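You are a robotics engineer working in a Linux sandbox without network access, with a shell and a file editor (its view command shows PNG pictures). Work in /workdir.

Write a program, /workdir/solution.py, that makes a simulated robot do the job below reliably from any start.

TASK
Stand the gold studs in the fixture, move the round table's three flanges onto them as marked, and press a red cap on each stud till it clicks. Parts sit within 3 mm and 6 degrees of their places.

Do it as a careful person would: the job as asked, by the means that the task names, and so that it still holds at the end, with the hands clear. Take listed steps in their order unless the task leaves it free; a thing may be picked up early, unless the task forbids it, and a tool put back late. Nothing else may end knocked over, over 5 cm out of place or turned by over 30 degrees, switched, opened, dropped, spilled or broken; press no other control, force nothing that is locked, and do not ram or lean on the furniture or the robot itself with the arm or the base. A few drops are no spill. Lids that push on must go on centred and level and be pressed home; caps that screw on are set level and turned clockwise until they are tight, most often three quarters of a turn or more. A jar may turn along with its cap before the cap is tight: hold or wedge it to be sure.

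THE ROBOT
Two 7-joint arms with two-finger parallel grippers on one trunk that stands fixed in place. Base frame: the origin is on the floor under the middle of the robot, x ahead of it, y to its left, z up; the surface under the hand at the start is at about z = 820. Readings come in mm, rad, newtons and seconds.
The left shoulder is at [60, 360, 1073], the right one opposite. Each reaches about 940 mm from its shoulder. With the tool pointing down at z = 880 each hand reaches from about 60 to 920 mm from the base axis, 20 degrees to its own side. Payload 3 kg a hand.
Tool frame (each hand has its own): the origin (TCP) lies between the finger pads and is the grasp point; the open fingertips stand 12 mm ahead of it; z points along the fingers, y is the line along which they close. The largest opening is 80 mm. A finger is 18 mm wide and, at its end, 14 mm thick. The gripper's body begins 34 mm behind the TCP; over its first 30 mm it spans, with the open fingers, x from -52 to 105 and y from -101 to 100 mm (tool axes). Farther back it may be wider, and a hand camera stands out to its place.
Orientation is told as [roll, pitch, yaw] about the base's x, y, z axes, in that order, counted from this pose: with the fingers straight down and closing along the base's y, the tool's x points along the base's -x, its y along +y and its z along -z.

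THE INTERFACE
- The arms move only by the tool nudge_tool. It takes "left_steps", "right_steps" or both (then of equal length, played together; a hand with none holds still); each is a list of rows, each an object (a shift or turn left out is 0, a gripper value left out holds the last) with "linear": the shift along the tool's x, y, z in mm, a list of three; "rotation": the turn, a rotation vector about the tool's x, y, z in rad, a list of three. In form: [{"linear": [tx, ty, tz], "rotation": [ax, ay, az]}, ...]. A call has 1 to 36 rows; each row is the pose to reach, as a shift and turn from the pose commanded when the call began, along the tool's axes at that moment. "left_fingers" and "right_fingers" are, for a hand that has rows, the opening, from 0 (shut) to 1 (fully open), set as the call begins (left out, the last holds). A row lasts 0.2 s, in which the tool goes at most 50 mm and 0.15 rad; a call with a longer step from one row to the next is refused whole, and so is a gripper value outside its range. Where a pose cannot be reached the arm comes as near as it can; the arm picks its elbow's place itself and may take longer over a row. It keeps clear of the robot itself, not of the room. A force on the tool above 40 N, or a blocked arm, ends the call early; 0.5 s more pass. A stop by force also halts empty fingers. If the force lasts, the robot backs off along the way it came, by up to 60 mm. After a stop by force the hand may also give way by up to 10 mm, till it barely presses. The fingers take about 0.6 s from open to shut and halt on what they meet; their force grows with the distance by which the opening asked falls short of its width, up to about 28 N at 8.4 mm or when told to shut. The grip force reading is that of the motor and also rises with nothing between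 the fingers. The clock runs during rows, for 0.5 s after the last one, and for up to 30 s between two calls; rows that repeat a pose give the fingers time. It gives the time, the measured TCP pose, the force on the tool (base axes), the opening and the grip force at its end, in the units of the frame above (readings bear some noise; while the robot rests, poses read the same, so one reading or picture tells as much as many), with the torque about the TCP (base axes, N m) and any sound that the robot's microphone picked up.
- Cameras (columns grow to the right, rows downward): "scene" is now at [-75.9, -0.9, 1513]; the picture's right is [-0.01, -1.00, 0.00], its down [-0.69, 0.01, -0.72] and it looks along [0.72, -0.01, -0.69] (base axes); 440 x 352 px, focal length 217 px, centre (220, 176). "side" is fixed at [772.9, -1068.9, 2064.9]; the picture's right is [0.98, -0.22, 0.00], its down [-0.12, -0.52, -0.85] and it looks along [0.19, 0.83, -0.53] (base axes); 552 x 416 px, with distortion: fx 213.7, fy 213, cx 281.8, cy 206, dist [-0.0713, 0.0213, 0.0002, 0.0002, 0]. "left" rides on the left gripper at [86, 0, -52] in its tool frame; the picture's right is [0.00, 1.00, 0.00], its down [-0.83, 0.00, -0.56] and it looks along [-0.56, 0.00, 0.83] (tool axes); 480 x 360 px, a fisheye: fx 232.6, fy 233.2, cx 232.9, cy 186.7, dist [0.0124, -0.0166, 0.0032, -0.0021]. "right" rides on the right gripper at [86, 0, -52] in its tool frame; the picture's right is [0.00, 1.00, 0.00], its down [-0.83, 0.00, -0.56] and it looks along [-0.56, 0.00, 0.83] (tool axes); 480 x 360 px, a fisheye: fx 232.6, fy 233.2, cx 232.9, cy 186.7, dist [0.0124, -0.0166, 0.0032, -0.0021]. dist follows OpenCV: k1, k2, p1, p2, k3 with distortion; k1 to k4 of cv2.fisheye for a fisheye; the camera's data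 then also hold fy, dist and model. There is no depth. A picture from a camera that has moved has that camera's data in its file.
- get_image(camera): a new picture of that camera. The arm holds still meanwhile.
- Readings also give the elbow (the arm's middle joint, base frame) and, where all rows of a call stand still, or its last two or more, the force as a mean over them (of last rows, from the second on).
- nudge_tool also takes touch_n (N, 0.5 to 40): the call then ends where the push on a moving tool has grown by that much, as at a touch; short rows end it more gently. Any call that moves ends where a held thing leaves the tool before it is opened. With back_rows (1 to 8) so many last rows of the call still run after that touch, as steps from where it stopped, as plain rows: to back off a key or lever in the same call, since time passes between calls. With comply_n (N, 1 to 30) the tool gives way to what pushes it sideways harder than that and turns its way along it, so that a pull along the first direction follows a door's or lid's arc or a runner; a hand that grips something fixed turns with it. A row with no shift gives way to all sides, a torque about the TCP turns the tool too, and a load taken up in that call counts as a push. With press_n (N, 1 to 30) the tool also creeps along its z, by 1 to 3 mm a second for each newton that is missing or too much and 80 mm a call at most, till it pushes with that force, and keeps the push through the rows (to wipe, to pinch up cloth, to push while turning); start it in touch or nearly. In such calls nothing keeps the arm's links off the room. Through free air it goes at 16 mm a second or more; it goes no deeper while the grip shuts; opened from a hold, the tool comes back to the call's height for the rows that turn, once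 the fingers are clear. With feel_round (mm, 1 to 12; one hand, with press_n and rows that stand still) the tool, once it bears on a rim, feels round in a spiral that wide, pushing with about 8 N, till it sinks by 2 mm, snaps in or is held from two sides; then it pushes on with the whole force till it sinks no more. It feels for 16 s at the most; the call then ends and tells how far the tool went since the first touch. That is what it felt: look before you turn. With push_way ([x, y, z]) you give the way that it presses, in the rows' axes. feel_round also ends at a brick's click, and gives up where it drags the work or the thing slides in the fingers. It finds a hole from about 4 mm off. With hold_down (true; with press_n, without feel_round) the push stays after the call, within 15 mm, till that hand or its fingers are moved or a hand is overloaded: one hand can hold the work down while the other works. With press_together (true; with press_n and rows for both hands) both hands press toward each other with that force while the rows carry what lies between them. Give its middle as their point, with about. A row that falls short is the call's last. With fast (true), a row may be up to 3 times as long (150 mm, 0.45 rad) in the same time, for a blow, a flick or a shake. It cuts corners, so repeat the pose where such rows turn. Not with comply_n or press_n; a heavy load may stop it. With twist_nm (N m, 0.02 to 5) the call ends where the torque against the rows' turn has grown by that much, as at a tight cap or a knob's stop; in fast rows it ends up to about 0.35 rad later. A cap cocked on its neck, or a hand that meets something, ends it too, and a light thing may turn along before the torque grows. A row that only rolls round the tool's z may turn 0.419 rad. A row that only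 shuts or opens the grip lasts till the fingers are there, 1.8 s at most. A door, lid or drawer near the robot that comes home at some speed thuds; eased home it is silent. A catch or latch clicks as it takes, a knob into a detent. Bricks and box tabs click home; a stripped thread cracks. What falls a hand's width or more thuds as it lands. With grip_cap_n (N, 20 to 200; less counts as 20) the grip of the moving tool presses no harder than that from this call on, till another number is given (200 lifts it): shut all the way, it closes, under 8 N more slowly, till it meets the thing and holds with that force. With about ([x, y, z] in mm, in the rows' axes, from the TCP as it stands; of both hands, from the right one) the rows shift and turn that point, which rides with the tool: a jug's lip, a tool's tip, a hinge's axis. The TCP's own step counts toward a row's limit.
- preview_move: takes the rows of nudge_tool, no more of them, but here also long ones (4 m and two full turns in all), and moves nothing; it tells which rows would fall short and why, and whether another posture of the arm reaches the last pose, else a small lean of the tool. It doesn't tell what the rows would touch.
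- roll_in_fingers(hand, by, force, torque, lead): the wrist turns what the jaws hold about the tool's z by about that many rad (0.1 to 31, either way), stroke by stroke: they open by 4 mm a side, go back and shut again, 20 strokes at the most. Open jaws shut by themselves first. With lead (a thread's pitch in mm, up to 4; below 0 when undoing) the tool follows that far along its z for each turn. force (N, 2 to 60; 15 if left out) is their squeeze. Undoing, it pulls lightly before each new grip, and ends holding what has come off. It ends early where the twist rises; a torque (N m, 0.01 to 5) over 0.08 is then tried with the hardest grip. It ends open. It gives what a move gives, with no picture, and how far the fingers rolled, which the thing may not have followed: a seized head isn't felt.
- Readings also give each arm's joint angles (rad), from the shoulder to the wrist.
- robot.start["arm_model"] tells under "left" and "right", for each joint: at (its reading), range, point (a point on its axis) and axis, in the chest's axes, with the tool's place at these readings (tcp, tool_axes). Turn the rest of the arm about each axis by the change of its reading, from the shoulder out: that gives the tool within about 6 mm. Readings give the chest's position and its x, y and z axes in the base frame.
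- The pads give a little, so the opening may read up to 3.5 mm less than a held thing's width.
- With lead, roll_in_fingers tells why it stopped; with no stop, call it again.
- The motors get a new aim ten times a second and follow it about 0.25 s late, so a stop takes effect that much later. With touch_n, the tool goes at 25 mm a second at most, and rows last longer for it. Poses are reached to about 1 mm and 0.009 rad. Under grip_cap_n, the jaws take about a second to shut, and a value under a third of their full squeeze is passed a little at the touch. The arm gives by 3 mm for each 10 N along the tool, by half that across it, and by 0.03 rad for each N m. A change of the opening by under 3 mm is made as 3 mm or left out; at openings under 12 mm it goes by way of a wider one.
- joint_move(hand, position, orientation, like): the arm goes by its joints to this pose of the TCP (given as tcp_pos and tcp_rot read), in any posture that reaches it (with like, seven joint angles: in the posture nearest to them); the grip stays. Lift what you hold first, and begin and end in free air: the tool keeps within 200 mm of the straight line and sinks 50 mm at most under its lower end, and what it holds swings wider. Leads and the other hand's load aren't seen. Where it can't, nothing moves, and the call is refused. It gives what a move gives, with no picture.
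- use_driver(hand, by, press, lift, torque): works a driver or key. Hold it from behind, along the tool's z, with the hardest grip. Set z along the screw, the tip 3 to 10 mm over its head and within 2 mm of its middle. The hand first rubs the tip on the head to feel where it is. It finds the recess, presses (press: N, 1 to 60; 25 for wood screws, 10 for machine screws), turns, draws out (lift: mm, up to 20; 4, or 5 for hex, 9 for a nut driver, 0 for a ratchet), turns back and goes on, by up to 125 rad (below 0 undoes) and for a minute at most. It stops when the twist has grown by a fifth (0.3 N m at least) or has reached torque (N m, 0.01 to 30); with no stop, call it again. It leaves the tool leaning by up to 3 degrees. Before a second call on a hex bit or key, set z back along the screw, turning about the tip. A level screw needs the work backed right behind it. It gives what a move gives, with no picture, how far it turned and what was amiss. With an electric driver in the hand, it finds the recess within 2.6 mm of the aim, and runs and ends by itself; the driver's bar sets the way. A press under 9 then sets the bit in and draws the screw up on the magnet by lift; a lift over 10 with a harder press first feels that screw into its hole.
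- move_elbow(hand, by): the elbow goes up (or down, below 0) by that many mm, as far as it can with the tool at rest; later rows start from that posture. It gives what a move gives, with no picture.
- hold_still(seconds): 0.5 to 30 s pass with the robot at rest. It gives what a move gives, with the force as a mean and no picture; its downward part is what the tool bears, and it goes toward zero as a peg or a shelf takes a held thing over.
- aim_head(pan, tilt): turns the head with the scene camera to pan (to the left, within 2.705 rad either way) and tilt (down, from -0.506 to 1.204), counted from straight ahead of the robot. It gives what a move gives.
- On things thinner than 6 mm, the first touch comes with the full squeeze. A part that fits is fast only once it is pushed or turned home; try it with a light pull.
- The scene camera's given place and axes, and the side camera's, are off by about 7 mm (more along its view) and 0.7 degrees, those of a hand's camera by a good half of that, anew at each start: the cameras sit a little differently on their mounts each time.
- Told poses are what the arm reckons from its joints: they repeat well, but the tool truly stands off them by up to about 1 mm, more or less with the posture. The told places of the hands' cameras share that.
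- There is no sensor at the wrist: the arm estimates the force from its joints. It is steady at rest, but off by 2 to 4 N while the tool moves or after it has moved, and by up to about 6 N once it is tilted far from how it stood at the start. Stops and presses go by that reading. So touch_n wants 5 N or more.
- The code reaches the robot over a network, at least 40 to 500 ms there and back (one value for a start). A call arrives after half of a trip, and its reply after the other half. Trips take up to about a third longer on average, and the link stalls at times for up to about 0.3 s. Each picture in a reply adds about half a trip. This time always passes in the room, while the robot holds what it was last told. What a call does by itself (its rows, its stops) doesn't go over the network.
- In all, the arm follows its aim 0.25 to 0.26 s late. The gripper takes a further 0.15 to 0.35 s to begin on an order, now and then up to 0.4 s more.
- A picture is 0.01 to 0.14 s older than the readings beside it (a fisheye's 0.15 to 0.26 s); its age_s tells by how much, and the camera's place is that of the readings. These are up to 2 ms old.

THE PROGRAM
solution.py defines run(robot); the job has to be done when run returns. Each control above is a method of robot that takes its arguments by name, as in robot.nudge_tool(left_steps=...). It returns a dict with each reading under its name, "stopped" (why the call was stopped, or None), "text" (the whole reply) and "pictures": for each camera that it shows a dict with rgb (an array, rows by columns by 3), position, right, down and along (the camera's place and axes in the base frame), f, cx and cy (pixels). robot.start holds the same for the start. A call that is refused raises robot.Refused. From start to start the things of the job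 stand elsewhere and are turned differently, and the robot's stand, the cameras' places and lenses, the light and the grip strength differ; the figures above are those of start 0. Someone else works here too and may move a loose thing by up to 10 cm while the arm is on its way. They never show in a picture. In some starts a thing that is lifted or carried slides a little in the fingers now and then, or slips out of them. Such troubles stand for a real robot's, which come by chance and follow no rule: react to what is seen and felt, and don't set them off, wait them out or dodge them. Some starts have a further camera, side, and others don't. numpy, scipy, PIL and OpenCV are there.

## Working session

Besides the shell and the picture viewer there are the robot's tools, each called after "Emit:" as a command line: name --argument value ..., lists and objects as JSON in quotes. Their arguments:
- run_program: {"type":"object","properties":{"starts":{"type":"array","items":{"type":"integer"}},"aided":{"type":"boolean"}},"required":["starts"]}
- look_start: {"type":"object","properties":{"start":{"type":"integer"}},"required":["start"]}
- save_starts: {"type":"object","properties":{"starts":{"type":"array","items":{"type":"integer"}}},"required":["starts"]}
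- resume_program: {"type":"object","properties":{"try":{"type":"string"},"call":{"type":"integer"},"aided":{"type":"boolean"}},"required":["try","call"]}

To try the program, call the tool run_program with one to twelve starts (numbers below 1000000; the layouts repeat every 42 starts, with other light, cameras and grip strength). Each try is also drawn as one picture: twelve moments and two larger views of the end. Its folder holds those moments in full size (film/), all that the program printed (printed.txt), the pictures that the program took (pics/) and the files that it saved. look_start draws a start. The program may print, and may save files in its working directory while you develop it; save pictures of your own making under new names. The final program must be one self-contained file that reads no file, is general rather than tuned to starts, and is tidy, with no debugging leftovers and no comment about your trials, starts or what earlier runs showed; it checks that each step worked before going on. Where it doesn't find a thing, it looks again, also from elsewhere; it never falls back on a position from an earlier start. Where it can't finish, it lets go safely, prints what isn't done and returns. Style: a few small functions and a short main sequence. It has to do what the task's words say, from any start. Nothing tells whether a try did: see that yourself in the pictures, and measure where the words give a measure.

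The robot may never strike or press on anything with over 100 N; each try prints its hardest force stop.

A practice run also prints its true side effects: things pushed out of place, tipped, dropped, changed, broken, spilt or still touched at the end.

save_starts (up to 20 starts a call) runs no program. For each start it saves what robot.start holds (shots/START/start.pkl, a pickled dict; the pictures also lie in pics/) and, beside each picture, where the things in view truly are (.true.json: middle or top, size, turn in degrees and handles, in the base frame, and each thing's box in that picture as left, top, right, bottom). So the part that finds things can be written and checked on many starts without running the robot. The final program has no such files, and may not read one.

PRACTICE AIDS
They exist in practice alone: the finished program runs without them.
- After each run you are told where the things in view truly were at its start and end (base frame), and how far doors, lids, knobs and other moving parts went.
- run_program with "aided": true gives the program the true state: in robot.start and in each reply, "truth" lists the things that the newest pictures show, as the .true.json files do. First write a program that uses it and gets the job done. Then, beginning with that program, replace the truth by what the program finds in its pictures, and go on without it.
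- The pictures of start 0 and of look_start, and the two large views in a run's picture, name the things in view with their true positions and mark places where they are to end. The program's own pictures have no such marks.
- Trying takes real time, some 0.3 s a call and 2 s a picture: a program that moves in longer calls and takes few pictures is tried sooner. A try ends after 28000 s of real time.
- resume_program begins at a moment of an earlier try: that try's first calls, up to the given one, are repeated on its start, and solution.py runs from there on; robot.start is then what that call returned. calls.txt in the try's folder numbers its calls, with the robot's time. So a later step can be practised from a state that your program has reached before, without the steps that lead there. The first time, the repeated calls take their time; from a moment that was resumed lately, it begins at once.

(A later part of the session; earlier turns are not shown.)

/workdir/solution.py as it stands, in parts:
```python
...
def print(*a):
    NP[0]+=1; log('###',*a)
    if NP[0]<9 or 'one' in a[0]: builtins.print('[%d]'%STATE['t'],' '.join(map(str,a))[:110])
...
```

```bash
cd /workdir && cat src/i_put.py src/j_rake.py
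```

```text
# ---------------------------------------------------------------- putting down

def resting(arm, centres, yaws, pitch):
    """Poses of the hand that set the held part on the bench at these places."""
    poses = pose_at(centres, yaws, pitch)
    poses[:, :2] -= (arm.carried(poses) - poses)[:, :2]
    lowest = min(placed(arm.load(), poses[0])[:, 2].min() + 0.6, placed(hand_skin(0), poses[0])[:, 2].min() - 1.2)
    return shifted(poses, (BENCH - lowest) * UP)


def release(cell, arm):
    part = arm.held
    part.pose, arm.held, cell.focus = arm.carried(arm.pose), None, arm.pose[:3]
    arm.fingers(min(arm.width + 15, 80))
    cell.parts.append(part)
    return part


def handy(cell, arm, pose):
    """Whether the held part, set down from this pose, can be gripped for its next step."""
    part = Part(arm.held.kind, arm.carried(pose))
    part.pose[5] = 0
    if part.flat or part.standing:
        part.pose[4] = 0
        return part.kind == "rake" or at_hand(cell, part)
    return any(approaches(cell, part, tipping_grips(part), cell.arms, 4))


def put_down(cell, arm, poses, costs):
    """Sets the held part down from the best free and handy one of the poses, and checks that it rests there."""
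    prisms, skin = widened(cell.obstacles()[1:], 4), np.vstack([hand_skin(arm.width + 15), arm.load()])
    free = room(skin, poses, prisms, 2) > 1
    poses = [pose for _, pose, _ in cell.ranked([arm], poses[free], costs[free])]
    poses = chain((pose for pose in poses[:150] if handy(cell, arm, pose)), poses)
    paths = (way_in(cell, pose, arm.width + 15, prisms, arm.load(), prisms) for pose in poses)
    option = cell.begin((arm, path[1:]) for path in paths if path)
    if not option:
        raise Trouble(f"there is no place for a {arm.held.kind}")
    with arm.visit(option[1][-1], step=3.5, force=6):
        part = release(cell, arm)
    part.pose[4:] = LYING[part.kind] if part.lying else 0, 0
    part.pose[2] += BENCH - part.points()[:, 2].min()
    confirm(cell, part, look(cell, arm))


def tipped_pitch(arm):
    """The pitch at which the hand sets its part down: on its foot, if the grip allows that."""
    part, pitch = arm.carried(arm.pose), arm.pose[4]
    if arm.held.flat or abs(pitch - TIPPING_PITCH) > 1.5 or abs(part[4]) < 45:
        return pitch
    if abs(part[4]) > 135:
        return pitch + 83
    return min(pitch - part[4] - 7, 60) if part[4] < 0 and abs(wrap(arm.grip[3])) < 25 else pitch


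def set_aside(cell, arm):
    """Puts the held part on the free bench before the fixture: standing ones in rows, others in the open."""
    x, y, yaws = combinations([-430, -385, -340], np.arange(-720, 350, 22), np.arange(0, 360, 30))
    places, kind = cell.station.point(x, y, 830), arm.held.kind
    poses = resting(arm, places, yaws, tipped_pitch(arm))
    parts, space = arm.carried(poses), gap(places, cell.obstacles()[1:], 130)
    distance = norm((places - arm.held.centre)[:, :2], axis=1)
    costs, strain = 0.03 * distance + 30 * (distance < 50), cell.left.strain(pose_at(places, -70))
    if arm.held.flat:
        costs += strain + 0.8 * (130 - space) + (kind == "rake") * 0.1 * abs(places[:, 1])
    elif abs(parts[0, 4]) < 45:
        costs += strain + 0.6 * (x + 430) + 500 * (space < 33)
    else:
        next_grips = pose_at(places + 6 * UP, parts[:, 3], TIPPING_PITCH)
        blocked = ~clear(hand_skin(30), next_grips, cell.obstacles()[1:], 5)
        costs += 0.4 * (130 - space) + 12 * (x < -400) + 80 * blocked + np.minimum(*(other.strain(next_grips) for other in cell.arms))
    put_down(cell, arm, poses, costs)


def tidy(cell, part, margin=2.4):
    """Brings a part to the free bench, or one step nearer to standing there; tells whether it could be gripped."""
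    arm = pick(cell, part, any_grips, cell.arms, margin)
    if arm:
        set_aside(cell, arm)
    return bool(arm)


# ---------------------------------------------------------------- pushing parts to where the fingers can take them

RAKE_PLACE, RAKE_LEVELS, RAKE_OVER = (-180, -940, 823), (828.5, 834.5), 841.5
RAKE_SKIN = np.vstack([SKINS["rake"], rod(10, (-14, -30), 3) - [46, 0, 0]])
RAKE_EDGES = [      # a point on the edge, the angle of its normal, and how unsure a push with it is
    (34.7, 21.2, 61, 0), (42.6, 16.8, 61, 3), (26.8, 25.6, 61, 3), (49.6, 13, 61, 10), (57.3, 6.5, 30, 22), (59, 0, 0, 26),
    (0, 35.5, 90, 12), (-34.7, 21.2, 119, 0), (-26.8, 25.6, 119, 3)]
FINGERTIPS = ((0, (-14, 14)), (80, (40, 54)), (80, (-54, -40)))      # an opening, and the tip's two sides (tool y)
RAKE_HOLE = [(0, 0, normal, -10) for normal in (30, 90, 150)]       # a lying cap is caught in the middle hole
EASY_PLACES = np.array([      # where the hand gets at a part, and how narrow each place is
    *((-191, y, 0) for y in range(-120, 121, 20)), (-175, -128, 0), (-160, -138, 0), (-145, -143, 0), (-128, -154, 8),
    (-113, -167, 12), (-101, -175, 12), (-89, -181, 10), (-76, -188, 8), (-66, -201, 3), (-55, -208, 3), (-38, -200, 3),
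    (-55, -265, 0), (-65, -285, 0), (-70, -305, 0), (-75, -325, 0), (-135, -350, 0), (-160, 140, 0), (-130, 160, 0)])
WIDE_PLACES = np.array([(-165, 165, 0), (-165, -130, 40)])      # the same for a flange


def find_rake(cell):
    """Looks for the spare studded flange, which serves as a rake, where it was last or where it belongs."""
    place = cell.rake.centre if cell.rake else cell.station.point(*RAKE_PLACE)
    views = []
    for _ in range(4):
        views += filter(None, [look_at(cell, cell.arms, place * [1, 1, 0] + 823 * UP, None, 65, 200, views)])
        if len(views) > 1:
            rake = best_part("rake", views, grid(120, 6) + [*place[:2], 823])
            if rake.shows_in(views):
                if cell.rake and abs(wrap(rake.pose[3] - cell.rake.pose[3])) > 90:
                    rake.pose[3] += 180
                cell.rake_home = cell.rake_home if cell.rake else rake.pose.copy()
                cell.rake, cell.parts = rake, cell.parts + [rake]
                return
    raise Trouble("the spare flange was not found")


def rake_is_out(cell):
    if not cell.rake:
        return False
    change = cell.rake.pose - cell.rake_home
    return cell.rake.leaning or norm(change[:3]) > 15 or abs(wrap(change[3])) > 15


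def fetch_rake(cell):
    """Brings the rake to the free bench, where both hands can take it in any way."""
    if not any(tidy(cell, cell.rake, margin) for margin in (2.4, 0.3)):
        raise Trouble("the spare flange is out of reach")


def return_rake(cell):
    """Puts the rake back as it was found, by a grip that also suits that place."""
    arm, home = cell.right, Part("rake", cell.rake_home)
    hands = rake_grips(home, *RAKE_HOLDS)[:, :-2]
    costs = 2 * arm.strain(hands) + 500 * (room(hand_skin(25), hands, cell.obstacles(cell.rake)[1:]) < 7)
    if cell.rake.leaning or not pick(cell, cell.rake, lambda rake: rake_grips(rake, *RAKE_HOLDS, costs), [arm]):
        return fetch_rake(cell)
    offsets, turns = np.vstack([ring(0, 1), ring(8, 6)] * 3), np.repeat([0, -5, 5], 7)
    poses = resting(arm, home.centre + offsets, home.pose[3] - arm.grip[3] + turns, arm.pose[4])
    put_down(cell, arm, poses, norm(offsets, axis=1) + abs(turns))


def goals_for(cell, part):
    """The easy places that are in reach and not where the part already is: x, y, z, and how awkward each is."""
    x, y, narrowness = (WIDE_PLACES if part.flat else EASY_PLACES).T
    goals = cell.station.point(x, y, 822.5)
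    hands = pose_at(goals + 15 * UP, bearing(goals - cell.station.origin), 17)
    strain = np.minimum(*(arm.strain(hands) for arm in cell.arms)) - 50 * part.standing
    crowded = gap(goals, cell.obstacles(part, cell.rake)[FIXED:]) < 30
    usable = (strain < 135) & (norm((goals - part.centre)[:, :2], axis=1) > 10)
    return np.c_[goals, narrowness + 40 * crowded + 0.5 * np.maximum(strain - 85, 0)][usable]


def remoteness(cell, goals, points):
    """How far points on the bench are from the goals; a push that is barred counts as a long way."""
    points = (points * [1, 1, 0] + 822.5 * UP)[:, None]
    ways, prisms = goals[:, :3] - points, cell.station.prisms()[1:]
    ahead = gap(points + np.linspace(0.1, 1, 10)[:, None, None, None] * ways, prisms, 6).min(0) < 5
    behind = gap(points - 30 * unit(ways) + 10 * UP, prisms, 16) < 15
    under = np.maximum(TABLE_RADIUS - norm((points[:, 0] - cell.station.origin)[:, :2], axis=1), 0)
    lengths = norm(ways, axis=-1)
    return (lengths + goals[:, 3] + (lengths > 10) * (150 * ahead + 90 * behind)).min(1) + under


def barriers(cell, margin, *ignored):
    """What a pushing tool has to avoid: the furniture, by the margin, and the loose parts."""
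    prisms = cell.obstacles(cell.rake, *ignored)
    return np.vstack([widened(prisms[1:FIXED], margin), widened(prisms[FIXED:], 1.5)])


def strokes(cell, part, skin, starts, margin, within, ignored=()):
    """Straight pushes that bring a part nearer to an easy place, and within so much of it: cost, start's number, shift.

    The part goes where the pushing edge faces, and slides along that edge if the push leans away from there.
    The best come first; pushes like those that were made before cost more."""
    (poses, ways, leans, doubts), prisms, goals = starts, barriers(cell, margin, part, *ignored), goals_for(cell, part)
    doubts, facings = doubts + 30 * cell.repeats(poses), (ways + leans) // 10 % 36
    foot, others = part.points()[part.points()[:, 2] < part.centre[2]] + UP, cell.obstacles(part, cell.rake, *ignored)
    k, found, most = np.arange(len(poses)), [], min(within, remoteness(cell, goals, part.centre[None])[0] - 6)
    for length in (0, *range(8, 32, 4), *range(32, 150, 8)):
        moves = max(length - 5, 0) * heading(np.arange(0, 360, 10))
        passable = gap(foot + moves[:, None], others, 4).min(1) > min(gap(foot, others).min(), 0.5) - 0.3
        k = k[passable[facings[k]] & (length * abs(leans[k]) < 750)]
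        k = k[clear(skin, shifted(poses[k], length * heading(ways[k])), prisms)]
        left = remoteness(cell, goals, part.centre + moves)[facings[k]]
        found.append(np.c_[doubts[k] * (0.5 + length / 60) + 0.15 * length + left, k, length * heading(ways[k])][left < most])
    found = np.vstack(found)
    return [(cost, int(k), np.array(shift)) for cost, k, *shift in found[np.argsort(found[:, 0])]]


def sweep(arm, poses, rise):
    """Feels its way from pose to pose as far as it gets, and comes back; given a rise, it lifts off the last stretch."""
    with ExitStack() as way_back:
        if not any(way_back.enter_context(arm.visit(pose, step=5, force=9)) for pose in poses[:-1]):
            start = arm.pose
            arm.feel(poses[-1], step=5, force=9)
            arm.nudge(between(arm.pose, shifted(arm.pose, rise * UP) if rise else start, 12, 5))


def find_again(cell, part, start, end):
    """Looks for a part after a push from start to end."""
    cell.parts.remove(part)
    cell.tried.append(start)
    cell.focus = part.centre + (end - start)[:3]
    look_round(cell, cell.focus)


def finger_starts(cell, part, sides):
    """Poses of the hand with the fingertip, between two sides (tool y), just behind a part or in a flange's middle hole.

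    Also gives the ways to push from them, how far these lean, and how unsure that is."""
    way, yaw, pitch, aside, level = combinations(range(0, 360, 10), range(0, 360, 15), (0, 16, -16, 35), (0, -6, 6), (2, 5, 8))
    floor = part.centre[2] - 6.3 if part.flat else part.points()[:, 2].min()
    poses = pose_at(np.outer(floor + level + tip_drop(pitch), UP), yaw, pitch)
    tips, ahead = placed(np.array([*product((-9, 9), sides, (12.5, 4))]), poses) * [1, 1, 0], heading(way)
    lead = np.einsum("ijk,ik->ij", tips - tips.mean(1, keepdims=True), ahead).max(1)
    slack = (3.5 + lead + ((part.centre - part.points()) @ ahead.T).max(0)) * (not part.flat)
    poses[:, :2] = (part.centre - tips.mean(1) - slack[:, None] * ahead + aside[:, None] * heading(way + 90))[:, :2]
    doubts = 0.5 * abs((way - yaw + 45) % 90 - 45) + 1.5 * abs(aside) + 0.1 * abs(pitch) + level * (5 if part.flat else 1)
    return poses, way, 0 * way, doubts + np.minimum(*(arm.strain(poses) for arm in cell.arms))


def finger_plans(cell, part, found):
    """Arm, path and opening for each stroke (cost, start, shift, opening) that a hand can get to, the best first."""
    for _, start, shift, opening in sorted(found, key=lambda stroke: stroke[0]):
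        for arm, pose, _ in cell.ranked(cell.arms, start[None], 0):
            path = way_in(cell, pose, opening, widened(cell.obstacles(part if part.flat else None), 0.5))
            if path:
                yield arm, path + [shifted(pose, shift)], opening


def finger_stroke(cell, part, find, dip=0):
    """Makes the best stroke of those that `find` gives, lower by the dip, and looks again; tells whether there was one."""
    plan = close_in(cell, part, lambda: finger_plans(cell, part, find()))
    if plan:
        arm, (_, _, start, end), *_ = plan
        sweep(arm, shifted(np.array([start, end]), -dip * UP), 3 * dip)
        find_again(cell, part, start, end)
    return bool(plan)


def shoves(cell, part, within):
    """Pushes with the shut fingers or with one finger of the open hand."""
    for opening, sides in FINGERTIPS:
        starts = finger_starts(cell, part, sides)
        for cost, k, shift in strokes(cell, part, hand_skin(opening), starts, 1.5, within)[:80]:
            yield cost, starts[0][k], shift, opening


def rolls(cell, cap):
    """Strokes of a fingertip just over a lying cap that would roll it nearer to an easy place."""
    way, yaw, behind, aside = combinations(cap.pose[3] + np.r_[-90, 90], np.arange(0, 360, 10), (5, 2, -1, -3), (0, -5, 5))
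    moves, goals = (behind + 7)[:, None] * heading(way), goals_for(cell, cap)
    tips = cap.centre + 21 * UP - behind[:, None] * heading(way) + aside[:, None] * heading(way + 90)
    gains = remoteness(cell, goals, cap.centre[None]) - remoteness(cell, goals, cap.centre + moves)
    for opening, sides in FINGERTIPS:
        starts, skin = pose_at(tips - np.mean(sides) * heading(yaw + 90), yaw), hand_skin(opening) + 3.5 * UP
        free = [clear(skin, shifted(starts, share * moves), barriers(cell, 1, cap)) for share in (0, 1, 2)]
        for k in np.flatnonzero(np.all(free, 0) & (gains > 3)):
            yield abs(aside[k]) - 3 * behind[k], starts[k], 2 * moves[k], opening


def shove(cell, part, within):
    return finger_stroke(cell, part, lambda: shoves(cell, part, within))


def roll(cell, part):
    return part.kind == "cap" and part.lying and finger_stroke(cell, part, lambda: rolls(cell, part), dip=3.5)


def rake_starts(part):
    """Poses of the rake with an edge just behind the part, the ways to push, how far these lean, and how unsure that is."""
    levels = [level for level in RAKE_LEVELS if level - 2 < part.points()[:, 2].max()]
    edges = np.array(RAKE_EDGES + RAKE_HOLE if part.kind == "cap" and part.lying else RAKE_EDGES)
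    way, edge, mirror, lean, level = combinations(np.arange(0, 360, 10), range(len(edges)), (1, -1), (0, -10, 10, -20, 20), levels)
    x, y, normal, doubt = (edges[edge] * np.c_[mirror ** 2, mirror, mirror, mirror ** 2]).T
    facing, yaw = heading(way + lean), way + lean - normal
    body = part.points()[part.points()[:, 2] > RAKE_LEVELS[0] - 4]
    slack = np.where(edge < len(RAKE_EDGES), 4.5 + ((part.centre - body) @ facing.T).max(0), -3)
    rakes = pose_at(part.centre - slack[:, None] * facing - x[:, None] * heading(yaw) - y[:, None] * heading(yaw + 90), yaw)
    rakes[:, 2] = level
    return rakes, way, lean * (edge < len(RAKE_EDGES)), doubt + 0.5 * abs(lean) + 3 * (level - RAKE_LEVELS[0])


def rake_ways(rake, prisms):
    """Ways for the rake to its first pose: down from above, level in under the round table, and down again."""
    lifted = pose_at([*rake[:2], RAKE_OVER], rake[3])
    for length, early, way in product((0, 30, 60, 95, 130), (0, 16), heading(np.arange(0, 360, 20))):
        path = [shifted(lifted, length * way + 90 * UP), shifted(lifted, length * way), shifted(lifted, early * way), rake]
        if early <= length and (length or way[0] == 1) and clear(RAKE_SKIN, trace(path, 6), prisms).all():
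            yield np.array([shifted(path[1], 22 * UP), *path[1:]])


def rake_plans(cell, part, *limits):
    """The strokes that a hand can make, the best first: arm, the rake's path and last rise, and the grip's turn and pitch."""
    (turns, pitches), hand, alone = RAKE_HOLDS, hand_skin(10), Part("rake", pose_at([0, 0, 823], 0))
    usable = np.flatnonzero(clear(hand_skin(25), rake_hands(alone.pose, turns, pitches), alone.prisms(), 1.5))
    fitting, ways, starts, prisms = {}, {}, rake_starts(part), barriers(cell, 2)
    found = [(cost - 4 * margin, (number, margin), shift) for margin in (5, 2)
             for cost, number, shift in strokes(cell, part, RAKE_SKIN, starts, margin, *limits)]
    for _, key, shift in sorted(found, key=lambda stroke: stroke[0]):
        rake, holds = starts[0][key[0]], fitting.get(key, usable)
        rise = (RAKE_OVER - rake[2]) * (norm(rake[:2] - part.centre[:2]) < 10)
        for share in (0, 1, 0.5, 0.25, 0.75)[key in fitting:]:
            holds = holds[clear(hand, rake_hands(shifted(rake, share * shift), turns[holds], pitches[holds]), prisms)]
            fitting.setdefault(key, holds)
        holds = holds[clear(hand, rake_hands(shifted(rake, shift + rise * UP), turns[holds], pitches[holds]), prisms)]
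        costs = 0.2 * pitches[holds] + 10 * (abs(np.sin(np.radians(turns[holds]))) < 0.4)
        for arm, _, k in cell.ranked(cell.arms, rake_hands(rake, turns[holds], pitches[holds]), costs)[:6]:
            turn, pitch = turns[holds[k]], pitches[holds[k]]
            if key not in ways:
                ways[key] = list(islice(rake_ways(rake, barriers(cell, key[1])), 30))
            for path in ways[key]:
                hands = rake_hands(trace(path, 5), turn, pitch)
                if arm.strain(hands).max() < 85 and clear(hand, hands, prisms).all():
                    yield arm, np.vstack([path, shifted(rake, shift)]), rise, turn, pitch
                    break
            else:
                fitting[key] = fitting[key][fitting[key] != holds[k]]


def rake_out(cell, part, *limits):
    """Draws a part some way out from under the round table; tells whether there was a stroke for it."""
    for arm, path, rise, turn, pitch in islice(rake_plans(cell, part, *limits), 12):
        if not cell.rake:
            find_rake(cell)
        if cell.rake.leaning or cell.station.local(cell.rake.centre)[0] > -310:
            fetch_rake(cell)
        hands = rake_hands(path, turn, pitch)
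        hands[:, 3] = arm.wound(hands[-2])[3]
        if pick(cell, cell.rake, lambda rake: rake_grips(rake, np.array([turn]), pitch), [arm]):
            if cell.try_travel(arm, hands):
                sweep(arm, hands[1:], rise)
            set_aside(cell, arm)
            find_again(cell, part, *path[-2:])
            return True
    return False
```

```bash
cd /workdir && cat src/k_job.py; cat dev.py; cat build.py
```

```text
# ---------------------------------------------------------------- assembling

def offset(cell, part):
    """How far a part is from the nearest place for it."""
    return min(part.centre - places(cell, part.kind), key=norm)


def over_place(cell, part):
    aligned = abs(wrap(2 * (part.pose[3] - cell.station.yaw - 90))) < 8 and norm(part.pose[4:]) < 12 if part.flat else part.standing
    return aligned and norm(offset(cell, part)[:2]) < {"stud": 2.2, "cap": 9}.get(part.kind, 3.5)


def in_place(cell, part):
    return over_place(cell, part) and -4 < offset(cell, part)[2] < 2.2 and (part.pressed or part.kind == "stud")


def free_place(cell, kind):
    taken = [part.centre - offset(cell, part) for part in cell.all(kind) if over_place(cell, part)]
    return next(place for place in places(cell, kind) if all(norm(place - other) > 1 for other in taken))


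def hover(cell, arm, poses, lift, opening):
    """Goes to just above the best of the poses, and gives that pose."""
    spaces = room(hand_skin(opening), poses, cell.obstacles(*cell.all(*FLANGES, "cap"))[1:], 12)
    option = cell.begin((arm, [shifted(pose, lift * UP), pose]) for _, pose, _ in cell.ranked([arm], poses, -8 * spaces))
    if not option:
        raise Trouble("the fixture is out of reach")
    cell.focus = option[1][-1][:3]
    return option[1][-1]


def holding(arm, centre, yaws):
    """Poses of the upright hand that bring the middle of what it holds to the centre."""
    poses = pose_at(centre, yaws)
    return shifted(poses, centre - arm.carried(poses)[..., :3])


def take_up(cell, part):
    """Picks the part up from above with the left hand; if that cannot get at it, the part is moved elsewhere."""
    if not pick(cell, part, plain_grips, [cell.left]):
        gather(cell, [part])
        raise Trouble(f"a {part.kind} was out of the left hand's reach")
    return cell.left


def seat_stud(cell, stud):
    arm, place = take_up(cell, stud), free_place(cell, "stud")
    goal = hover(cell, arm, holding(arm, place, np.arange(0, 360, 30)), 14, 25)
    with arm.visit(shifted(goal, -3 * UP), step=2, force=6):
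        if arm.pose[2] > goal[2] + 1.6:
            arm.press(8, feel_round=3)
        if norm((arm.pose - goal)[:3] / [1, 1, 1.3]) > 5:
            raise Trouble("a stud has not found its pocket")
        release(cell, arm)
    stud.pose[:3] = place
    confirm(cell, stud, look(cell, arm))


def examine(cell, arm):
    """Looks at how a flange sits in the hand."""
    flange, view = arm.held, arm.look().furnish(cell.station.prisms()[:1])
    *centre, yaw, pitch, _ = arm.carried(arm.pose)
    flange.choose([view], np.vstack([pose_at(centre + grid(6, 2), yaw + turn, pitch) for turn in range(-12, 13, 2)]))
    flange.fit([view])
    if not flange.shows_in([view]):
        raise Trouble(f"the {flange.kind} flange was not made out in the hand")
    arm.take(flange)


def lay_flange(cell, flange):
    arm, (place,) = take_up(cell, flange), places(cell, flange.kind)
    examine(cell, arm)
    yaw = cell.station.yaw - 90 - wrap(2 * arm.grip[3]) / 2
    goal = hover(cell, arm, holding(arm, place + 8 * UP, [yaw]), 30, 32)
    with arm.visit(goal, step=2.5, force=6):
        if arm.pose[2] > goal[2] + 12:
            raise Trouble(f"the {flange.kind} flange does not go over its studs")
        release(cell, arm)
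    flange.pose[:3] = place


def cap_stud(cell, cap):
    arm, place = take_up(cell, cap), free_place(cell, "cap")
    goal = hover(cell, arm, holding(arm, place, np.arange(0, 360, 30)), 30, 30)
    with arm.visit(goal, step=2.5, force=6):
        if arm.pose[2] > goal[2] + 15:
            arm.press(8, feel_round=5)
        if arm.pose[2] > goal[2] + 15:
            arm.grip[4] += 180
            raise Trouble("a cap does not go over its stud; it may be upside down")
        clicked = any(arm.press(force).get("heard") for force in (20, 26))
        arm.nudge(shifted(arm.pose, 6 * UP)[None])      # takes the push off
        release(cell, arm)
    cap.pose[:3], cap.pressed = place, clicked


def press_home(cell, part):
    """Pushes a flange or a cap down with the fingertips, which also measures how high it sits."""
    arm, place = cell.left, part.centre - offset(cell, part)
    opening, force, top = (34, 10, 3) if part.flat else (0, 30, 12)
    goal = hover(cell, arm, pose_at(place + (top + 12.5) * UP, cell.station.yaw + np.r_[0, 180]), 38, opening)
    arm.fingers(opening)
    with arm.visit(shifted(goal, -3 * UP), step=3, force=6):
        arm.press(force)
        part.pose[:3], part.pressed = place + (arm.pose[2] - goal[2]) * UP, True
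    if not in_place(cell, part):
        raise Trouble(f"a {part.kind} does not go home")


def inspect(cell):
    """Looks at the whole fixture, each seat from two sides."""
    views = [look_at(cell, [cell.left], cell.station.point(FIXTURE_X, y, 850), yaw, 45, 170) for y in SEATS_Y for yaw in (35, -35)]
    review(cell, [view for view in views if view])


def gather(cell, parts):
    """Brings one of the parts nearer to hand in the surest way there is: with the fingers, else with the rake."""
    parts = sorted(parts, key=lambda part: (cell.station.local(part.centre)[0] > -310, -norm(cell.station.local(part.centre)[:2])))
    small, low = [part for part in parts if not part.flat], [part for part in parts if part.centre[2] < TABLE_TOP]
    beside = [other for other in cell.parts if other not in parts and (other is cell.rake or not over_place(cell, other))
              and other.centre[2] < TABLE_TOP and gap(np.vstack([part.points() for part in parts]), other.prisms()).min() < 25]
    ways = [(tidy, parts, 2.4), (tidy, parts, 1.4), (tidy, beside, 1.4), (shove, small, 20), (rake_out, small, 22),
            (tidy, parts, 0.3), (rake_out, small, 999), (shove, low, 999), (rake_out, small, 999, small), (roll, small),
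            (tidy, parts, -2.2)]
    if not any(way(cell, part, *options) for way, some, *options in ways for part in some):
        if rake_is_out(cell):
            fetch_rake(cell)        # it may lie too hemmed in to be taken as a stroke needs it
        stuck = cell.chance.choice(parts)
        cell.focus, stuck.glimpsed = stuck.centre, True
        raise Trouble(f"a {parts[0].kind} is out of reach")


def advance(cell):
    """Takes the next step of the job, going by what is known; tells whether there was one."""
    if cell.rake and cell.rake not in cell.parts:
        find_rake(cell)
    take_stock(cell)
    todo = [part for part in cell.all(*NEEDED) if not in_place(cell, part)]
    high = [part for part in todo if part.kind != "stud" and over_place(cell, part)]
    studs, flanges, caps = ([part for part in todo if part.kind in kinds] for kinds in (["stud"], FLANGES, ["cap"]))
    lowered = [part for part in flanges if part.centre[2] < TABLE_TOP]
    remote = [part for part in studs + caps + lowered if part not in high and not at_hand(cell, part)]
    stage = (bool(studs), bool(flanges), bool(caps))
    if high:
        press_home(cell, high[0])
    elif remote:
        gather(cell, remote)
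    elif rake_is_out(cell):
        return_rake(cell)
    elif stage != cell.inspected and not studs:
        inspect(cell)
        cell.inspected = stage
    elif studs:
        seat_stud(cell, studs[0])
    elif lowered:
        lay_flange(cell, lowered[0])
    elif flanges:
        gather(cell, flanges)
    elif caps:
        cap_stud(cell, caps[0])
    else:
        return False
    return True


def recover(cell):
    """After a setback: puts down what the hands still hold, and looks at where it happened."""
    cell.inspected = None
    for arm in cell.arms:
        arm.note(cell.robot.hold_still(seconds=0.5), arm.pose)
        if arm.held and arm.width < 4:
            arm.held, cell.focus = None, arm.held.centre
        if arm.held:
            set_aside(cell, arm)
    if cell.focus is not None:
        on_table = norm(cell.station.local(cell.focus)[:2]) < TABLE_RADIUS and cell.focus[2] > 880
        look_round(cell, np.r_[cell.focus[:2], 895 if on_table else 840])


def work(cell):
    """Goes on step by step till the job is done, or till too many setbacks come in a row."""
    for _ in range(300):
        try:
            if cell.setbacks:
                recover(cell)
            if not cell.seats:
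                survey(cell)
            if not advance(cell):
                return
            cell.setbacks = 0
        except (Trouble, cell.robot.Refused) as trouble:
            print("Setback:", trouble)
            cell.setbacks += 1
            if cell.setbacks > 8:
                return


def attempt(step, cell, *arguments):
    with suppress(Trouble, cell.robot.Refused):
        step(cell, *arguments)


def lower(cell, arm):
    with arm.visit(pose_at([*arm.pose[:2], BENCH], *arm.pose[3:])):
        release(cell, arm)


def empty_hands(cell):
    """What the hands still hold goes to the free bench, or else onto whatever is below them."""
    for step, arm in product((set_aside, lower), cell.arms):
        if arm.held:
            attempt(step, cell, arm)


def withdraw(cell):
    """Leaves things safe and tidy, whether the job is done or not."""
    empty_hands(cell)
    for _ in range(3):
        if rake_is_out(cell) and cell.rake in cell.parts:
            attempt(return_rake, cell)
            empty_hands(cell)
    for arm in cell.arms:
        attempt(Cell.park, cell, arm)


def report(cell):
    missing = {kind: count - sum(in_place(cell, part) for part in cell.all(kind)) for kind, count in NEEDED.items()}
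    undone = [f"{count} {kind}{' flange' * (kind in FLANGES)} not in place" for kind, count in missing.items() if count]
    undone += ["the spare flange is not back in its place"] * int(rake_is_out(cell))
    print("Not done: " + ", ".join(undone) if undone else "Done.")


def run(robot):
    cell = Cell(robot)
    work(cell)
    withdraw(cell)
    report(cell)
# ---- dev hooks
import pickle, time, functools, traceback, builtins, copy
np.set_printoptions(precision=1, suppress=True, linewidth=200)
REC=[]; T0=time.time(); STATE={'t':0,'truth':[],'calls':0,'depth':0,'cell':None,'last':None}
LOG=open('log.txt','w')
def log(*a): builtins.print('[%4.0f|%4.0f|c%d|v%d]'%(STATE['t'],time.time()-T0,STATE['calls'],len(REC))+' '*STATE['depth'],*a,flush=True,file=LOG)
NP=[0]
def print(*a):
    NP[0]+=1; log('###',*a)
    if NP[0]<9 or 'one' in a[0]: builtins.print('[%d]'%STATE['t'],' '.join(map(str,a))[:110])
def nm(p):
    if isinstance(p,Part):
        c=STATE['cell']
        return '%s%s'%(p.kind,np.r_[c.station.local(p.centre),p.pose[3:5+bool(p.leaning)]] if p.pose is not None else '')
    if isinstance(p,Arm): return p.side
    if isinstance(p,(list,tuple)): return '['+' '.join(nm(q) for q in p[:12])+']'
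    if isinstance(p,(Cell,View)) or callable(p): return ''
    if isinstance(p,np.ndarray) and p.size>7: return 'A%s'%(p.shape,)
    return str(p)
KINDS={'gold stud':'stud','red thread cap':'cap','brass flange':'brass','copper flange':'copper','blue flange':'blue','bare studded flange':'rake'}
def true_of(part):
    ts=[t for t in STATE['truth'] or [] if KINDS.get(t.get('name'))==part.kind]
    if not ts: return ''
    key=lambda t: np.array(t.get('centre',t.get('middle',[0,0,0])),float)
    t=min(ts,key=lambda t:norm(key(t)-part.centre))
    return 'err %s tyaw %s tilt %s'%(part.centre-key(t),t.get('yaw'),t.get('tilt'))
class Spy:
    def __init__(s,r): s.r=r; s.start=r.start; s.Refused=r.Refused
    def __getattr__(s,n):
        def call(**k):
            STATE['calls']+=1
            r=getattr(s.r,n)(**k); STATE['t']=r.get('time_s',STATE['t'])
            if n=='get_image': STATE['truth']=r.get('truth'); STATE['last']=r['pictures'][k['camera']]
            if n=='preview_move' and 'every row is in reach' not in r['text']: log('preview:',r['text'][:110])
            if n=='nudge_tool':
                side='left' if 'left_steps' in k else 'right'
                if r['stopped'] or r.get('heard') or 'press_n' in k or 'touch_n' in k or side+'_fingers' in k:
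                    c=STATE['cell']; p=np.array(r[side+'_tcp_pos'])
                    log('nudge',side[0],{a:(round(b,2) if isinstance(b,float) else b) for a,b in k.items() if 'steps' not in a},'@',c.station.local(p) if c.station else p,'F',np.array(r[side+'_contact_force']),'w',r[side+'_grip_width'],'stop:',str(r['stopped'])[:70],r.get('heard') or '', r['text'].split('\n')[0][:150] if 'feel_round' in k else '')
            return r
        return call
_look=Arm.look
def _look2(self):
    v=_look(self)
    pickle.dump(dict(pic=dict(STATE['last']),side=self.side,pose=self.pose.copy(),axes=self.axes.copy(),width=self.width,mount=self.mount.copy(),truth=STATE['truth']),open('view%03d.pkl'%len(REC),'wb'))
    REC.append(0); return v
Arm.look=_look2
def traced(name,after=None,before=True):
    f=globals()[name]
    def g(*a,**k):
        if before: log(name,*[nm(x) for x in a],k or '')
        STATE['depth']+=1
        try: r=f(*a,**k)
        finally: STATE['depth']-=1
        if after: after(r,*a)
        return r
    globals()[name]=g
for _n in 'seat_stud lay_flange cap_stud press_home inspect tidy shove roll rake_out return_rake fetch_rake recover set_aside look_round find_rake grasp'.split(): traced(_n)
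traced('confirm',lambda r,c,p,v: log('confirm',nm(p),'sup %.2f %.2f'%p.support([v]),true_of(p)),False)
traced('examine',lambda r,c,a: log('examine',nm(a.held),'grip',a.grip,true_of(a.held)),False)
traced('review',lambda r,c,v: log('review',len(v),'lacking',lacking(c),*[nm(p) for p in c.parts if any(norm(p.centre-w.eye)<270 for w in v)]),False)
traced('calibrate',lambda r,a,v,s: log('calibrate',a.side,r[0].origin,'%.2f %.2f'%(r[0].yaw,r[1]),a.mount*[1,1,1,57,57,57]),False)
_sweep=sweep
def sweep(arm,poses,rise):
    c=STATE['cell']; log('sweep',arm.side,*[np.r_[c.station.local(p[:3]),p[3:]] for p in poses],'rise',rise,'grip',arm.grip if arm.held else ''); _sweep(arm,poses,rise)
traced('find_again')
_nudge=Arm.nudge
def _nudge2(self,poses,**o):
    r=_nudge(self,poses,**o)
    if not o and (norm(self.pose[:3]-poses[-1,:3])>4 or norm(self.pose[3:]-poses[-1,3:])>2): log('SHORT',self.side,'at',self.pose,'goal',poses[-1],'rows',len(poses),'from',poses[0],'joints',np.round(r[self.side+'_joint angles'],2).tolist(),r['text'].split('\n')[0][:200])
    return r
Arm.nudge=_nudge2
_advance=advance
LIMIT=3600; GATHER_ONLY=False
def advance(cell):
    if STATE['t']>LIMIT: print('Not done: time limit'); return False
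    r=cell.robot; cell.robot=None
    for a in cell.arms: a.robot=None
    pickle.dump(dict(calls=STATE['calls'],cell={k:v for k,v in cell.__dict__.items() if k in('focus','inspected','setbacks','rake_home','seats','tried')},station=(cell.station.origin,cell.station.yaw),trays=cell.station.trays,parts=[(p.kind,p.pose) for p in cell.parts],pressed=[p.pressed for p in cell.parts],arms=[(a.mount,a.bias,a.pose,a.opening) for a in cell.arms]),open('state%04d.pkl'%STATE['calls'],'wb'))
    cell.robot=r
    for a in cell.arms: a.robot=r
    return _advance(cell)
_init=Cell.__init__
def _init2(self,robot): STATE['cell']=self; _init(self,robot)
Cell.__init__=_init2
def restore(cell,d):
    cell.__dict__.update(d['cell']); cell.station=Station(*d['station']); cell.station.trays=d.get('trays',(-300,215)); cell.parts=[Part(*p) for p in d['parts']]
    for p,q in zip(cell.parts,d.get('pressed',[])): p.pressed=q
    cell.rake=next((p for p in cell.parts if p.kind=='rake'),None)
    for a,(m,b,p,o) in zip(cell.arms,d['arms']): a.mount,a.bias,a.opening=m,b,o; a.note(cell.robot.start,p)
    STATE['calls']=d['calls']
_seat=seat_stud
def seat_stud(*a):
    if GATHER_ONLY: print('gather done'); raise SystemError
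    _seat(*a)
_run=run
def run(robot):
    try: _run(Spy(robot))
    except SystemError: pass
    except Exception:
        log(traceback.format_exc()); builtins.print(traceback.format_exc()[-700:])
import sys,glob
# build.py [tail.py ...] -> solution.py ; also lib.py (no tail) for offline use
src=''.join(open(f).read() for f in sorted(glob.glob('/workdir/src/[a-z]_*.py'))).rstrip()+'\n'
open('/workdir/lib.py','w').write(src)
open('/workdir/solution.py','w').write(src+''.join('\n\n'+open(f).read() for f in sys.argv[1:]))
```

```bash
cd /workdir && python build.py && python -m py_compile solution.py && grep -n -i -E "truth|pickle|open\(|dev|debug" solution.py; awk '{ if (length($0) > 135) print FILENAME": "FNR": "length($0) }' solution.py; python - <<'E'
import random
random.seed()
out=[];seen=set()
while len(out)<12:
    s=random.randrange(1000,100000)
    if s%42 not in seen: seen.add(s%42); out.append(s)
print(out,[s%42 for s in out])
E
```

```text
[65673, 3759, 99114, 83739, 64583, 50193, 28139, 80119, 98613, 76999, 40276, 16103] [27, 21, 36, 33, 29, 3, 41, 25, 39, 13, 40, 17]
```

Emit:
run_program --starts '[65673,3759,99114,83739,64583,50193,28139,80119,98613,76999,40276,16103]' --aided false

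```text
start 65673: the program ran to its end; ended at 1510 s after 966 calls; force stops 0; side effects: none; picture: runs/039_start65673/film.png
truly, at the start (base frame, mm): gold stud middle [668.0, 116.0, 838.0], turned -71.0 degrees; gold stud middle [652.0, -379.0, 838.0], turned 10.0 degrees; gold stud middle [694.0, -315.0, 838.0], turned -114.0 degrees; gold stud middle [637.0, -207.0, 838.0], turned 150.0 degrees; gold stud middle [533.0, -120.0, 838.0], turned -96.0 degrees; gold stud middle [679.0, 3.0, 841.0], turned 77.0 degrees; brass flange middle [856.0, 82.0, 891.0], turned 33.0 degrees; copper flange middle [804.0, 258.0, 894.0], turned -166.0 degrees; blue flange middle [667.0, 180.0, 894.0], turned -86.0 degrees; red thread cap middle [563.0, -214.0, 835.0], turned -48.0 degrees; red thread cap middle [598.0, -363.0, 827.0], turned -11.0 degrees; red thread cap middle [530.0, -8.0, 827.0], turned -134.0 degrees; red thread cap middle [555.0, -414.0, 827.0], turned -133.0 degrees; red thread cap middle [563.0, -60.0, 827.0], turned 164.0 degrees; round table index button middle [631.0, -109.0, 865.0], slid to -0.0 (shut 0.0, open 4.0); round table power switch middle [631.0, -48.0, 872.0], turned to 0.0 degrees (shut 0.0, open 90.0)
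truly, at the end (base frame, mm): gold stud middle [575.0, 29.0, 851.0], turned -131.0 degrees; gold stud middle [575.0, 279.0, 851.0], turned -80.0 degrees; gold stud middle [575.0, 246.0, 851.0], turned 150.0 degrees; brass flange middle [575.0, 326.0, 839.0], turned 90.0 degrees; copper flange middle [575.0, 201.0, 839.0], turned 90.0 degrees; blue flange middle [575.0, 76.0, 839.0], turned -90.0 degrees; red thread cap middle [575.0, 246.0, 860.0], turned 42.0 degrees; red thread cap middle [575.0, 279.0, 860.0], turned 136.0 degrees; red thread cap middle [575.0, 29.0, 860.0], turned -47.0 degrees; red thread cap middle [575.0, 121.0, 860.0], turned 73.0 degrees; red thread cap middle [575.0, 154.0, 860.0], turned 165.0 degrees; zinc-plated flange middle [611.0, 526.0, 839.0], turned 179.0 degrees; blackened flange middle [611.0, 526.0, 833.0], turned 89.0 degrees; green tray middle [611.0, 526.0, 840.0], turned -91.0 degrees; steel flange middle [611.0, 526.0, 827.0], turned -90.0 degrees; hole gauge middle [740.0, -510.0, 835.0], turned -90.0 degrees
truly, parts that move: round table index button slides from 0 (shut) to 4 (open) mm: -0 at the start, -0 to -0 on the way, -0 at the end; round table power switch turns from 0 (shut) to 90 (open) degrees: 0 at the start, 0 to 0 on the way, 0 at the end; small round table turns from 0 (shut) to 360 (open) degrees: -0 at the start, -0 to -0 on the way, -0 at the end; upper bench drawer slides from 0 (shut) to 360 (open) mm: 0 at the start, 0 to 0 on the way, 0 at the end; scale power button slides from 0 (shut) to 4 (open) mm: -0 at the start, -0 to -0 on the way, -0 at the end; gauge plunger slides from 0 (shut) to 70 (open) mm: 0 at the start, 0 to 0 on the way, 0 at the end; scale tare button slides from 0 (shut)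 to 4 (open) mm: -0 at the start, -0 to -0 on the way, -0 at the end; first press button slides from 0 (shut) to 4 (open) mm: -0 at the start, -0 to -0 on the way, -0 at the end
Setback: a cap is not where it was
Setback: a brass has slipped out
Done.

start 3759: the program ran to its end; ended at 2226 s after 1305 calls; force stops 0; side effects: none; picture: runs/039_start3759/film.png
truly, at the start (base frame, mm): gold stud middle [657.0, -268.0, 838.0], turned 92.0 degrees; gold stud middle [683.0, 193.0, 838.0], turned 104.0 degrees; gold stud middle [589.0, 99.0, 838.0], turned 20.0 degrees; gold stud middle [617.0, -271.0, 838.0], turned -174.0 degrees; gold stud middle [534.0, 11.0, 838.0], turned 109.0 degrees; brass flange middle [869.0, 165.0, 894.0], turned 147.0 degrees; copper flange middle [847.0, 354.0, 893.0], turned 1.0 degrees; blue flange middle [692.0, 227.0, 894.0], turned 54.0 degrees; red thread cap middle [737.0, 8.0, 827.0], turned -115.0 degrees; red thread cap middle [582.0, -207.0, 835.0], turned -102.0 degrees; red thread cap middle [691.0, -225.0, 827.0], turned 95.0 degrees; red thread cap middle [561.0, -326.0, 827.0], turned -40.0 degrees; red thread cap middle [636.0, -89.0, 827.0], turned -35.0 degrees; red thread cap middle [532.0, 61.0, 827.0], turned -172.0 degrees; small round table middle [815.0, 275.0, 882.0], turned to 0.0 degrees (shut 0.0, open 360.0); round table power switch middle [631.0, 52.0, 872.0], turned to 0.0 degrees (shut 0.0, open 90.0)
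truly, at the end (base frame, mm): gold stud middle [575.0, 379.0, 851.0], turned 124.0 degrees; gold stud middle [575.0, 221.0, 851.0], turned 123.0 degrees; gold stud middle [576.0, 254.0, 851.0], turned 78.0 degrees; gold stud middle [575.0, 129.0, 851.0], turned 93.0 degrees; gold stud middle [575.0, 346.0, 851.0], turned 168.0 degrees; brass flange middle [576.0, 425.0, 839.0], turned 90.0 degrees; copper flange middle [575.0, 301.0, 839.0], turned 90.0 degrees; blue flange middle [576.0, 176.0, 839.0], turned 91.0 degrees; red thread cap middle [575.0, 129.0, 860.0], turned -105.0 degrees; red thread cap middle [575.0, 379.0, 860.0], turned 62.0 degrees; red thread cap middle [575.0, 346.0, 860.0], turned 51.0 degrees; red thread cap middle [576.0, 254.0, 860.0], turned 164.0 degrees; red thread cap middle [575.0, 221.0, 860.0], turned 165.0 degrees; zinc-plated flange middle [598.0, 622.0, 839.0], turned 174.0 degrees; blackened flange middle [598.0, 622.0, 833.0], turned 84.0 degrees; green tray middle [598.0, 622.0, 840.0], turned -96.0 degrees
truly, parts that move: small round table turns from 0 (shut) to 360 (open) degrees: 0 at the start, 0 to 0 on the way, -0 at the end; round table power switch turns from 0 (shut) to 90 (open) degrees: 0 at the start, 0 to 0 on the way, 0 at the end; round table index button slides from 0 (shut) to 4 (open) mm: -0 at the start, -0 to -0 on the way, -0 at the end; upper bench drawer slides from 0 (shut) to 360 (open) mm: 0 at the start, 0 to 0 on the way, 0 at the end; gauge plunger slides from 0 (shut) to 70 (open) mm: 0 at the start, 0 to 0 on the way, 0 at the end; scale tare button slides from 0 (shut) to 4 (open) mm: -0 at the start, -0 to -0 on the way, -0 at the end; scale power button slides from 0 (shut) to 4 (open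) mm: -0 at the start, -0 to -0 on the way, -0 at the end; scale pan slides from 0 (shut) to 8 (open) mm: -0 at the start, -0 to -0 on the way, -0 at the end
Setback: a stud is not where it was
Setback: a brass has slipped out
Setback: a brass has slipped out
Setback: a brass has slipped out
Setback: a blue has slipped out
Done.

start 99114: the program ran to its end; ended at 1528 s after 881 calls; force stops 0; side effects: none; picture: runs/039_start99114/film.png
truly, at the start (base frame, mm): gold stud middle [550.0, -144.0, 838.0], turned -154.0 degrees; gold stud middle [632.0, -313.0, 838.0], turned -70.0 degrees; gold stud middle [726.0, -142.0, 827.0], turned -136.0 degrees; gold stud middle [702.0, -360.0, 838.0], turned -68.0 degrees; gold stud middle [548.0, -408.0, 838.0], turned -82.0 degrees; gold stud middle [618.0, -434.0, 838.0], turned 42.0 degrees; brass flange middle [877.0, 12.0, 893.0], turned -60.0 degrees; copper flange middle [837.0, 238.0, 894.0], turned -37.0 degrees; blue flange middle [717.0, 61.0, 893.0], turned 70.0 degrees; red thread cap middle [675.0, 73.0, 827.0], turned -162.0 degrees; red thread cap middle [643.0, -11.0, 827.0], turned -128.0 degrees; red thread cap middle [601.0, -355.0, 834.0], turned -177.0 degrees; red thread cap middle [527.0, -200.0, 827.0], turned 136.0 degrees; red thread cap middle [724.0, -204.0, 827.0], turned 83.0 degrees; red thread cap middle [611.0, -205.0, 833.0], turned 74.0 degrees; round table index button middle [631.0, -159.0, 865.0], slid to -0.0 (shut 0.0, open 4.0)
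truly, at the end (base frame, mm): gold stud middle [576.0, 71.0, 851.0], turned 85.0 degrees; gold stud middle [575.0, -21.0, 851.0], turned 41.0 degrees; gold stud middle [575.0, 196.0, 851.0], turned -71.0 degrees; gold stud middle [575.0, 228.0, 851.0], turned 78.0 degrees; brass flange middle [575.0, 276.0, 839.0], turned -89.0 degrees; copper flange middle [575.0, 151.0, 839.0], turned -89.0 degrees; blue flange middle [575.0, 26.0, 839.0], turned 90.0 degrees; red thread cap middle [575.0, -21.0, 860.0], turned 71.0 degrees; red thread cap middle [576.0, 71.0, 860.0], turned 104.0 degrees; red thread cap middle [575.0, 321.0, 860.0], turned 110.0 degrees; red thread cap middle [575.0, 228.0, 860.0], turned 165.0 degrees; red thread cap middle [575.0, 104.0, 860.0], turned 134.0 degrees; red thread cap middle [575.0, 196.0, 860.0], turned 11.0 degrees; zinc-plated flange middle [662.0, 483.0, 839.0], turned 168.0 degrees; blackened flange middle [662.0, 483.0, 833.0], turned 78.0 degrees; green tray middle [662.0, 483.0, 840.0], turned -102.0 degrees
truly, parts that move: round table index button slides from 0 (shut) to 4 (open) mm: -0 at the start, -0 to -0 on the way, -0 at the end; small round table turns from 0 (shut) to 360 (open) degrees: 0 at the start, 0 to 0 on the way, -0 at the end; round table power switch turns from 0 (shut) to 90 (open) degrees: 0 at the start, 0 to 0 on the way, 0 at the end; scale power button slides from 0 (shut) to 4 (open) mm: -0 at the start, -0 to -0 on the way, -0 at the end; gauge plunger slides from 0 (shut) to 70 (open) mm: 0 at the start, 0 to 0 on the way, 0 at the end; scale pan slides from 0 (shut) to 8 (open) mm: -0 at the start, -0 to -0 on the way, -0 at the end; upper bench drawer slides from 0 (shut) to 360 (open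) mm: 0 at the start, 0 to 0 on the way, 0 at the end; first press button slides from 0 (shut) to 4 (open) mm: -0 at the start, -0 to -0 on the way, -0 at the end
Done.

start 83739: the program ran to its end; ended at 1436 s after 1001 calls; force stops 0; side effects: none; picture: runs/039_start83739/film.png
truly, at the start (base frame, mm): gold stud middle [590.0, 20.0, 838.0], turned 36.0 degrees; gold stud middle [726.0, 95.0, 838.0], turned 66.0 degrees; gold stud middle [627.0, -350.0, 838.0], turned 132.0 degrees; gold stud middle [773.0, -100.0, 838.0], turned 32.0 degrees; gold stud middle [688.0, 153.0, 838.0], turned -104.0 degrees; gold stud middle [687.0, -131.0, 838.0], turned -160.0 degrees; brass flange middle [865.0, 97.0, 891.0], turned 0.0 degrees; copper flange middle [879.0, 308.0, 894.0], turned -116.0 degrees; blue flange middle [737.0, 225.0, 891.0], turned -90.0 degrees; red thread cap middle [583.0, 131.0, 830.0], turned -162.0 degrees; red thread cap middle [592.0, -33.0, 827.0], turned -142.0 degrees; red thread cap middle [709.0, -273.0, 827.0], turned -103.0 degrees; red thread cap middle [606.0, -73.0, 827.0], turned 75.0 degrees; red thread cap middle [685.0, 69.0, 827.0], turned -165.0 degrees; round table index button middle [681.0, -59.0, 865.0], slid to -0.0 (shut 0.0, open 4.0); round table power switch middle [681.0, 2.0, 872.0], turned to 0.0 degrees (shut 0.0, open 90.0)
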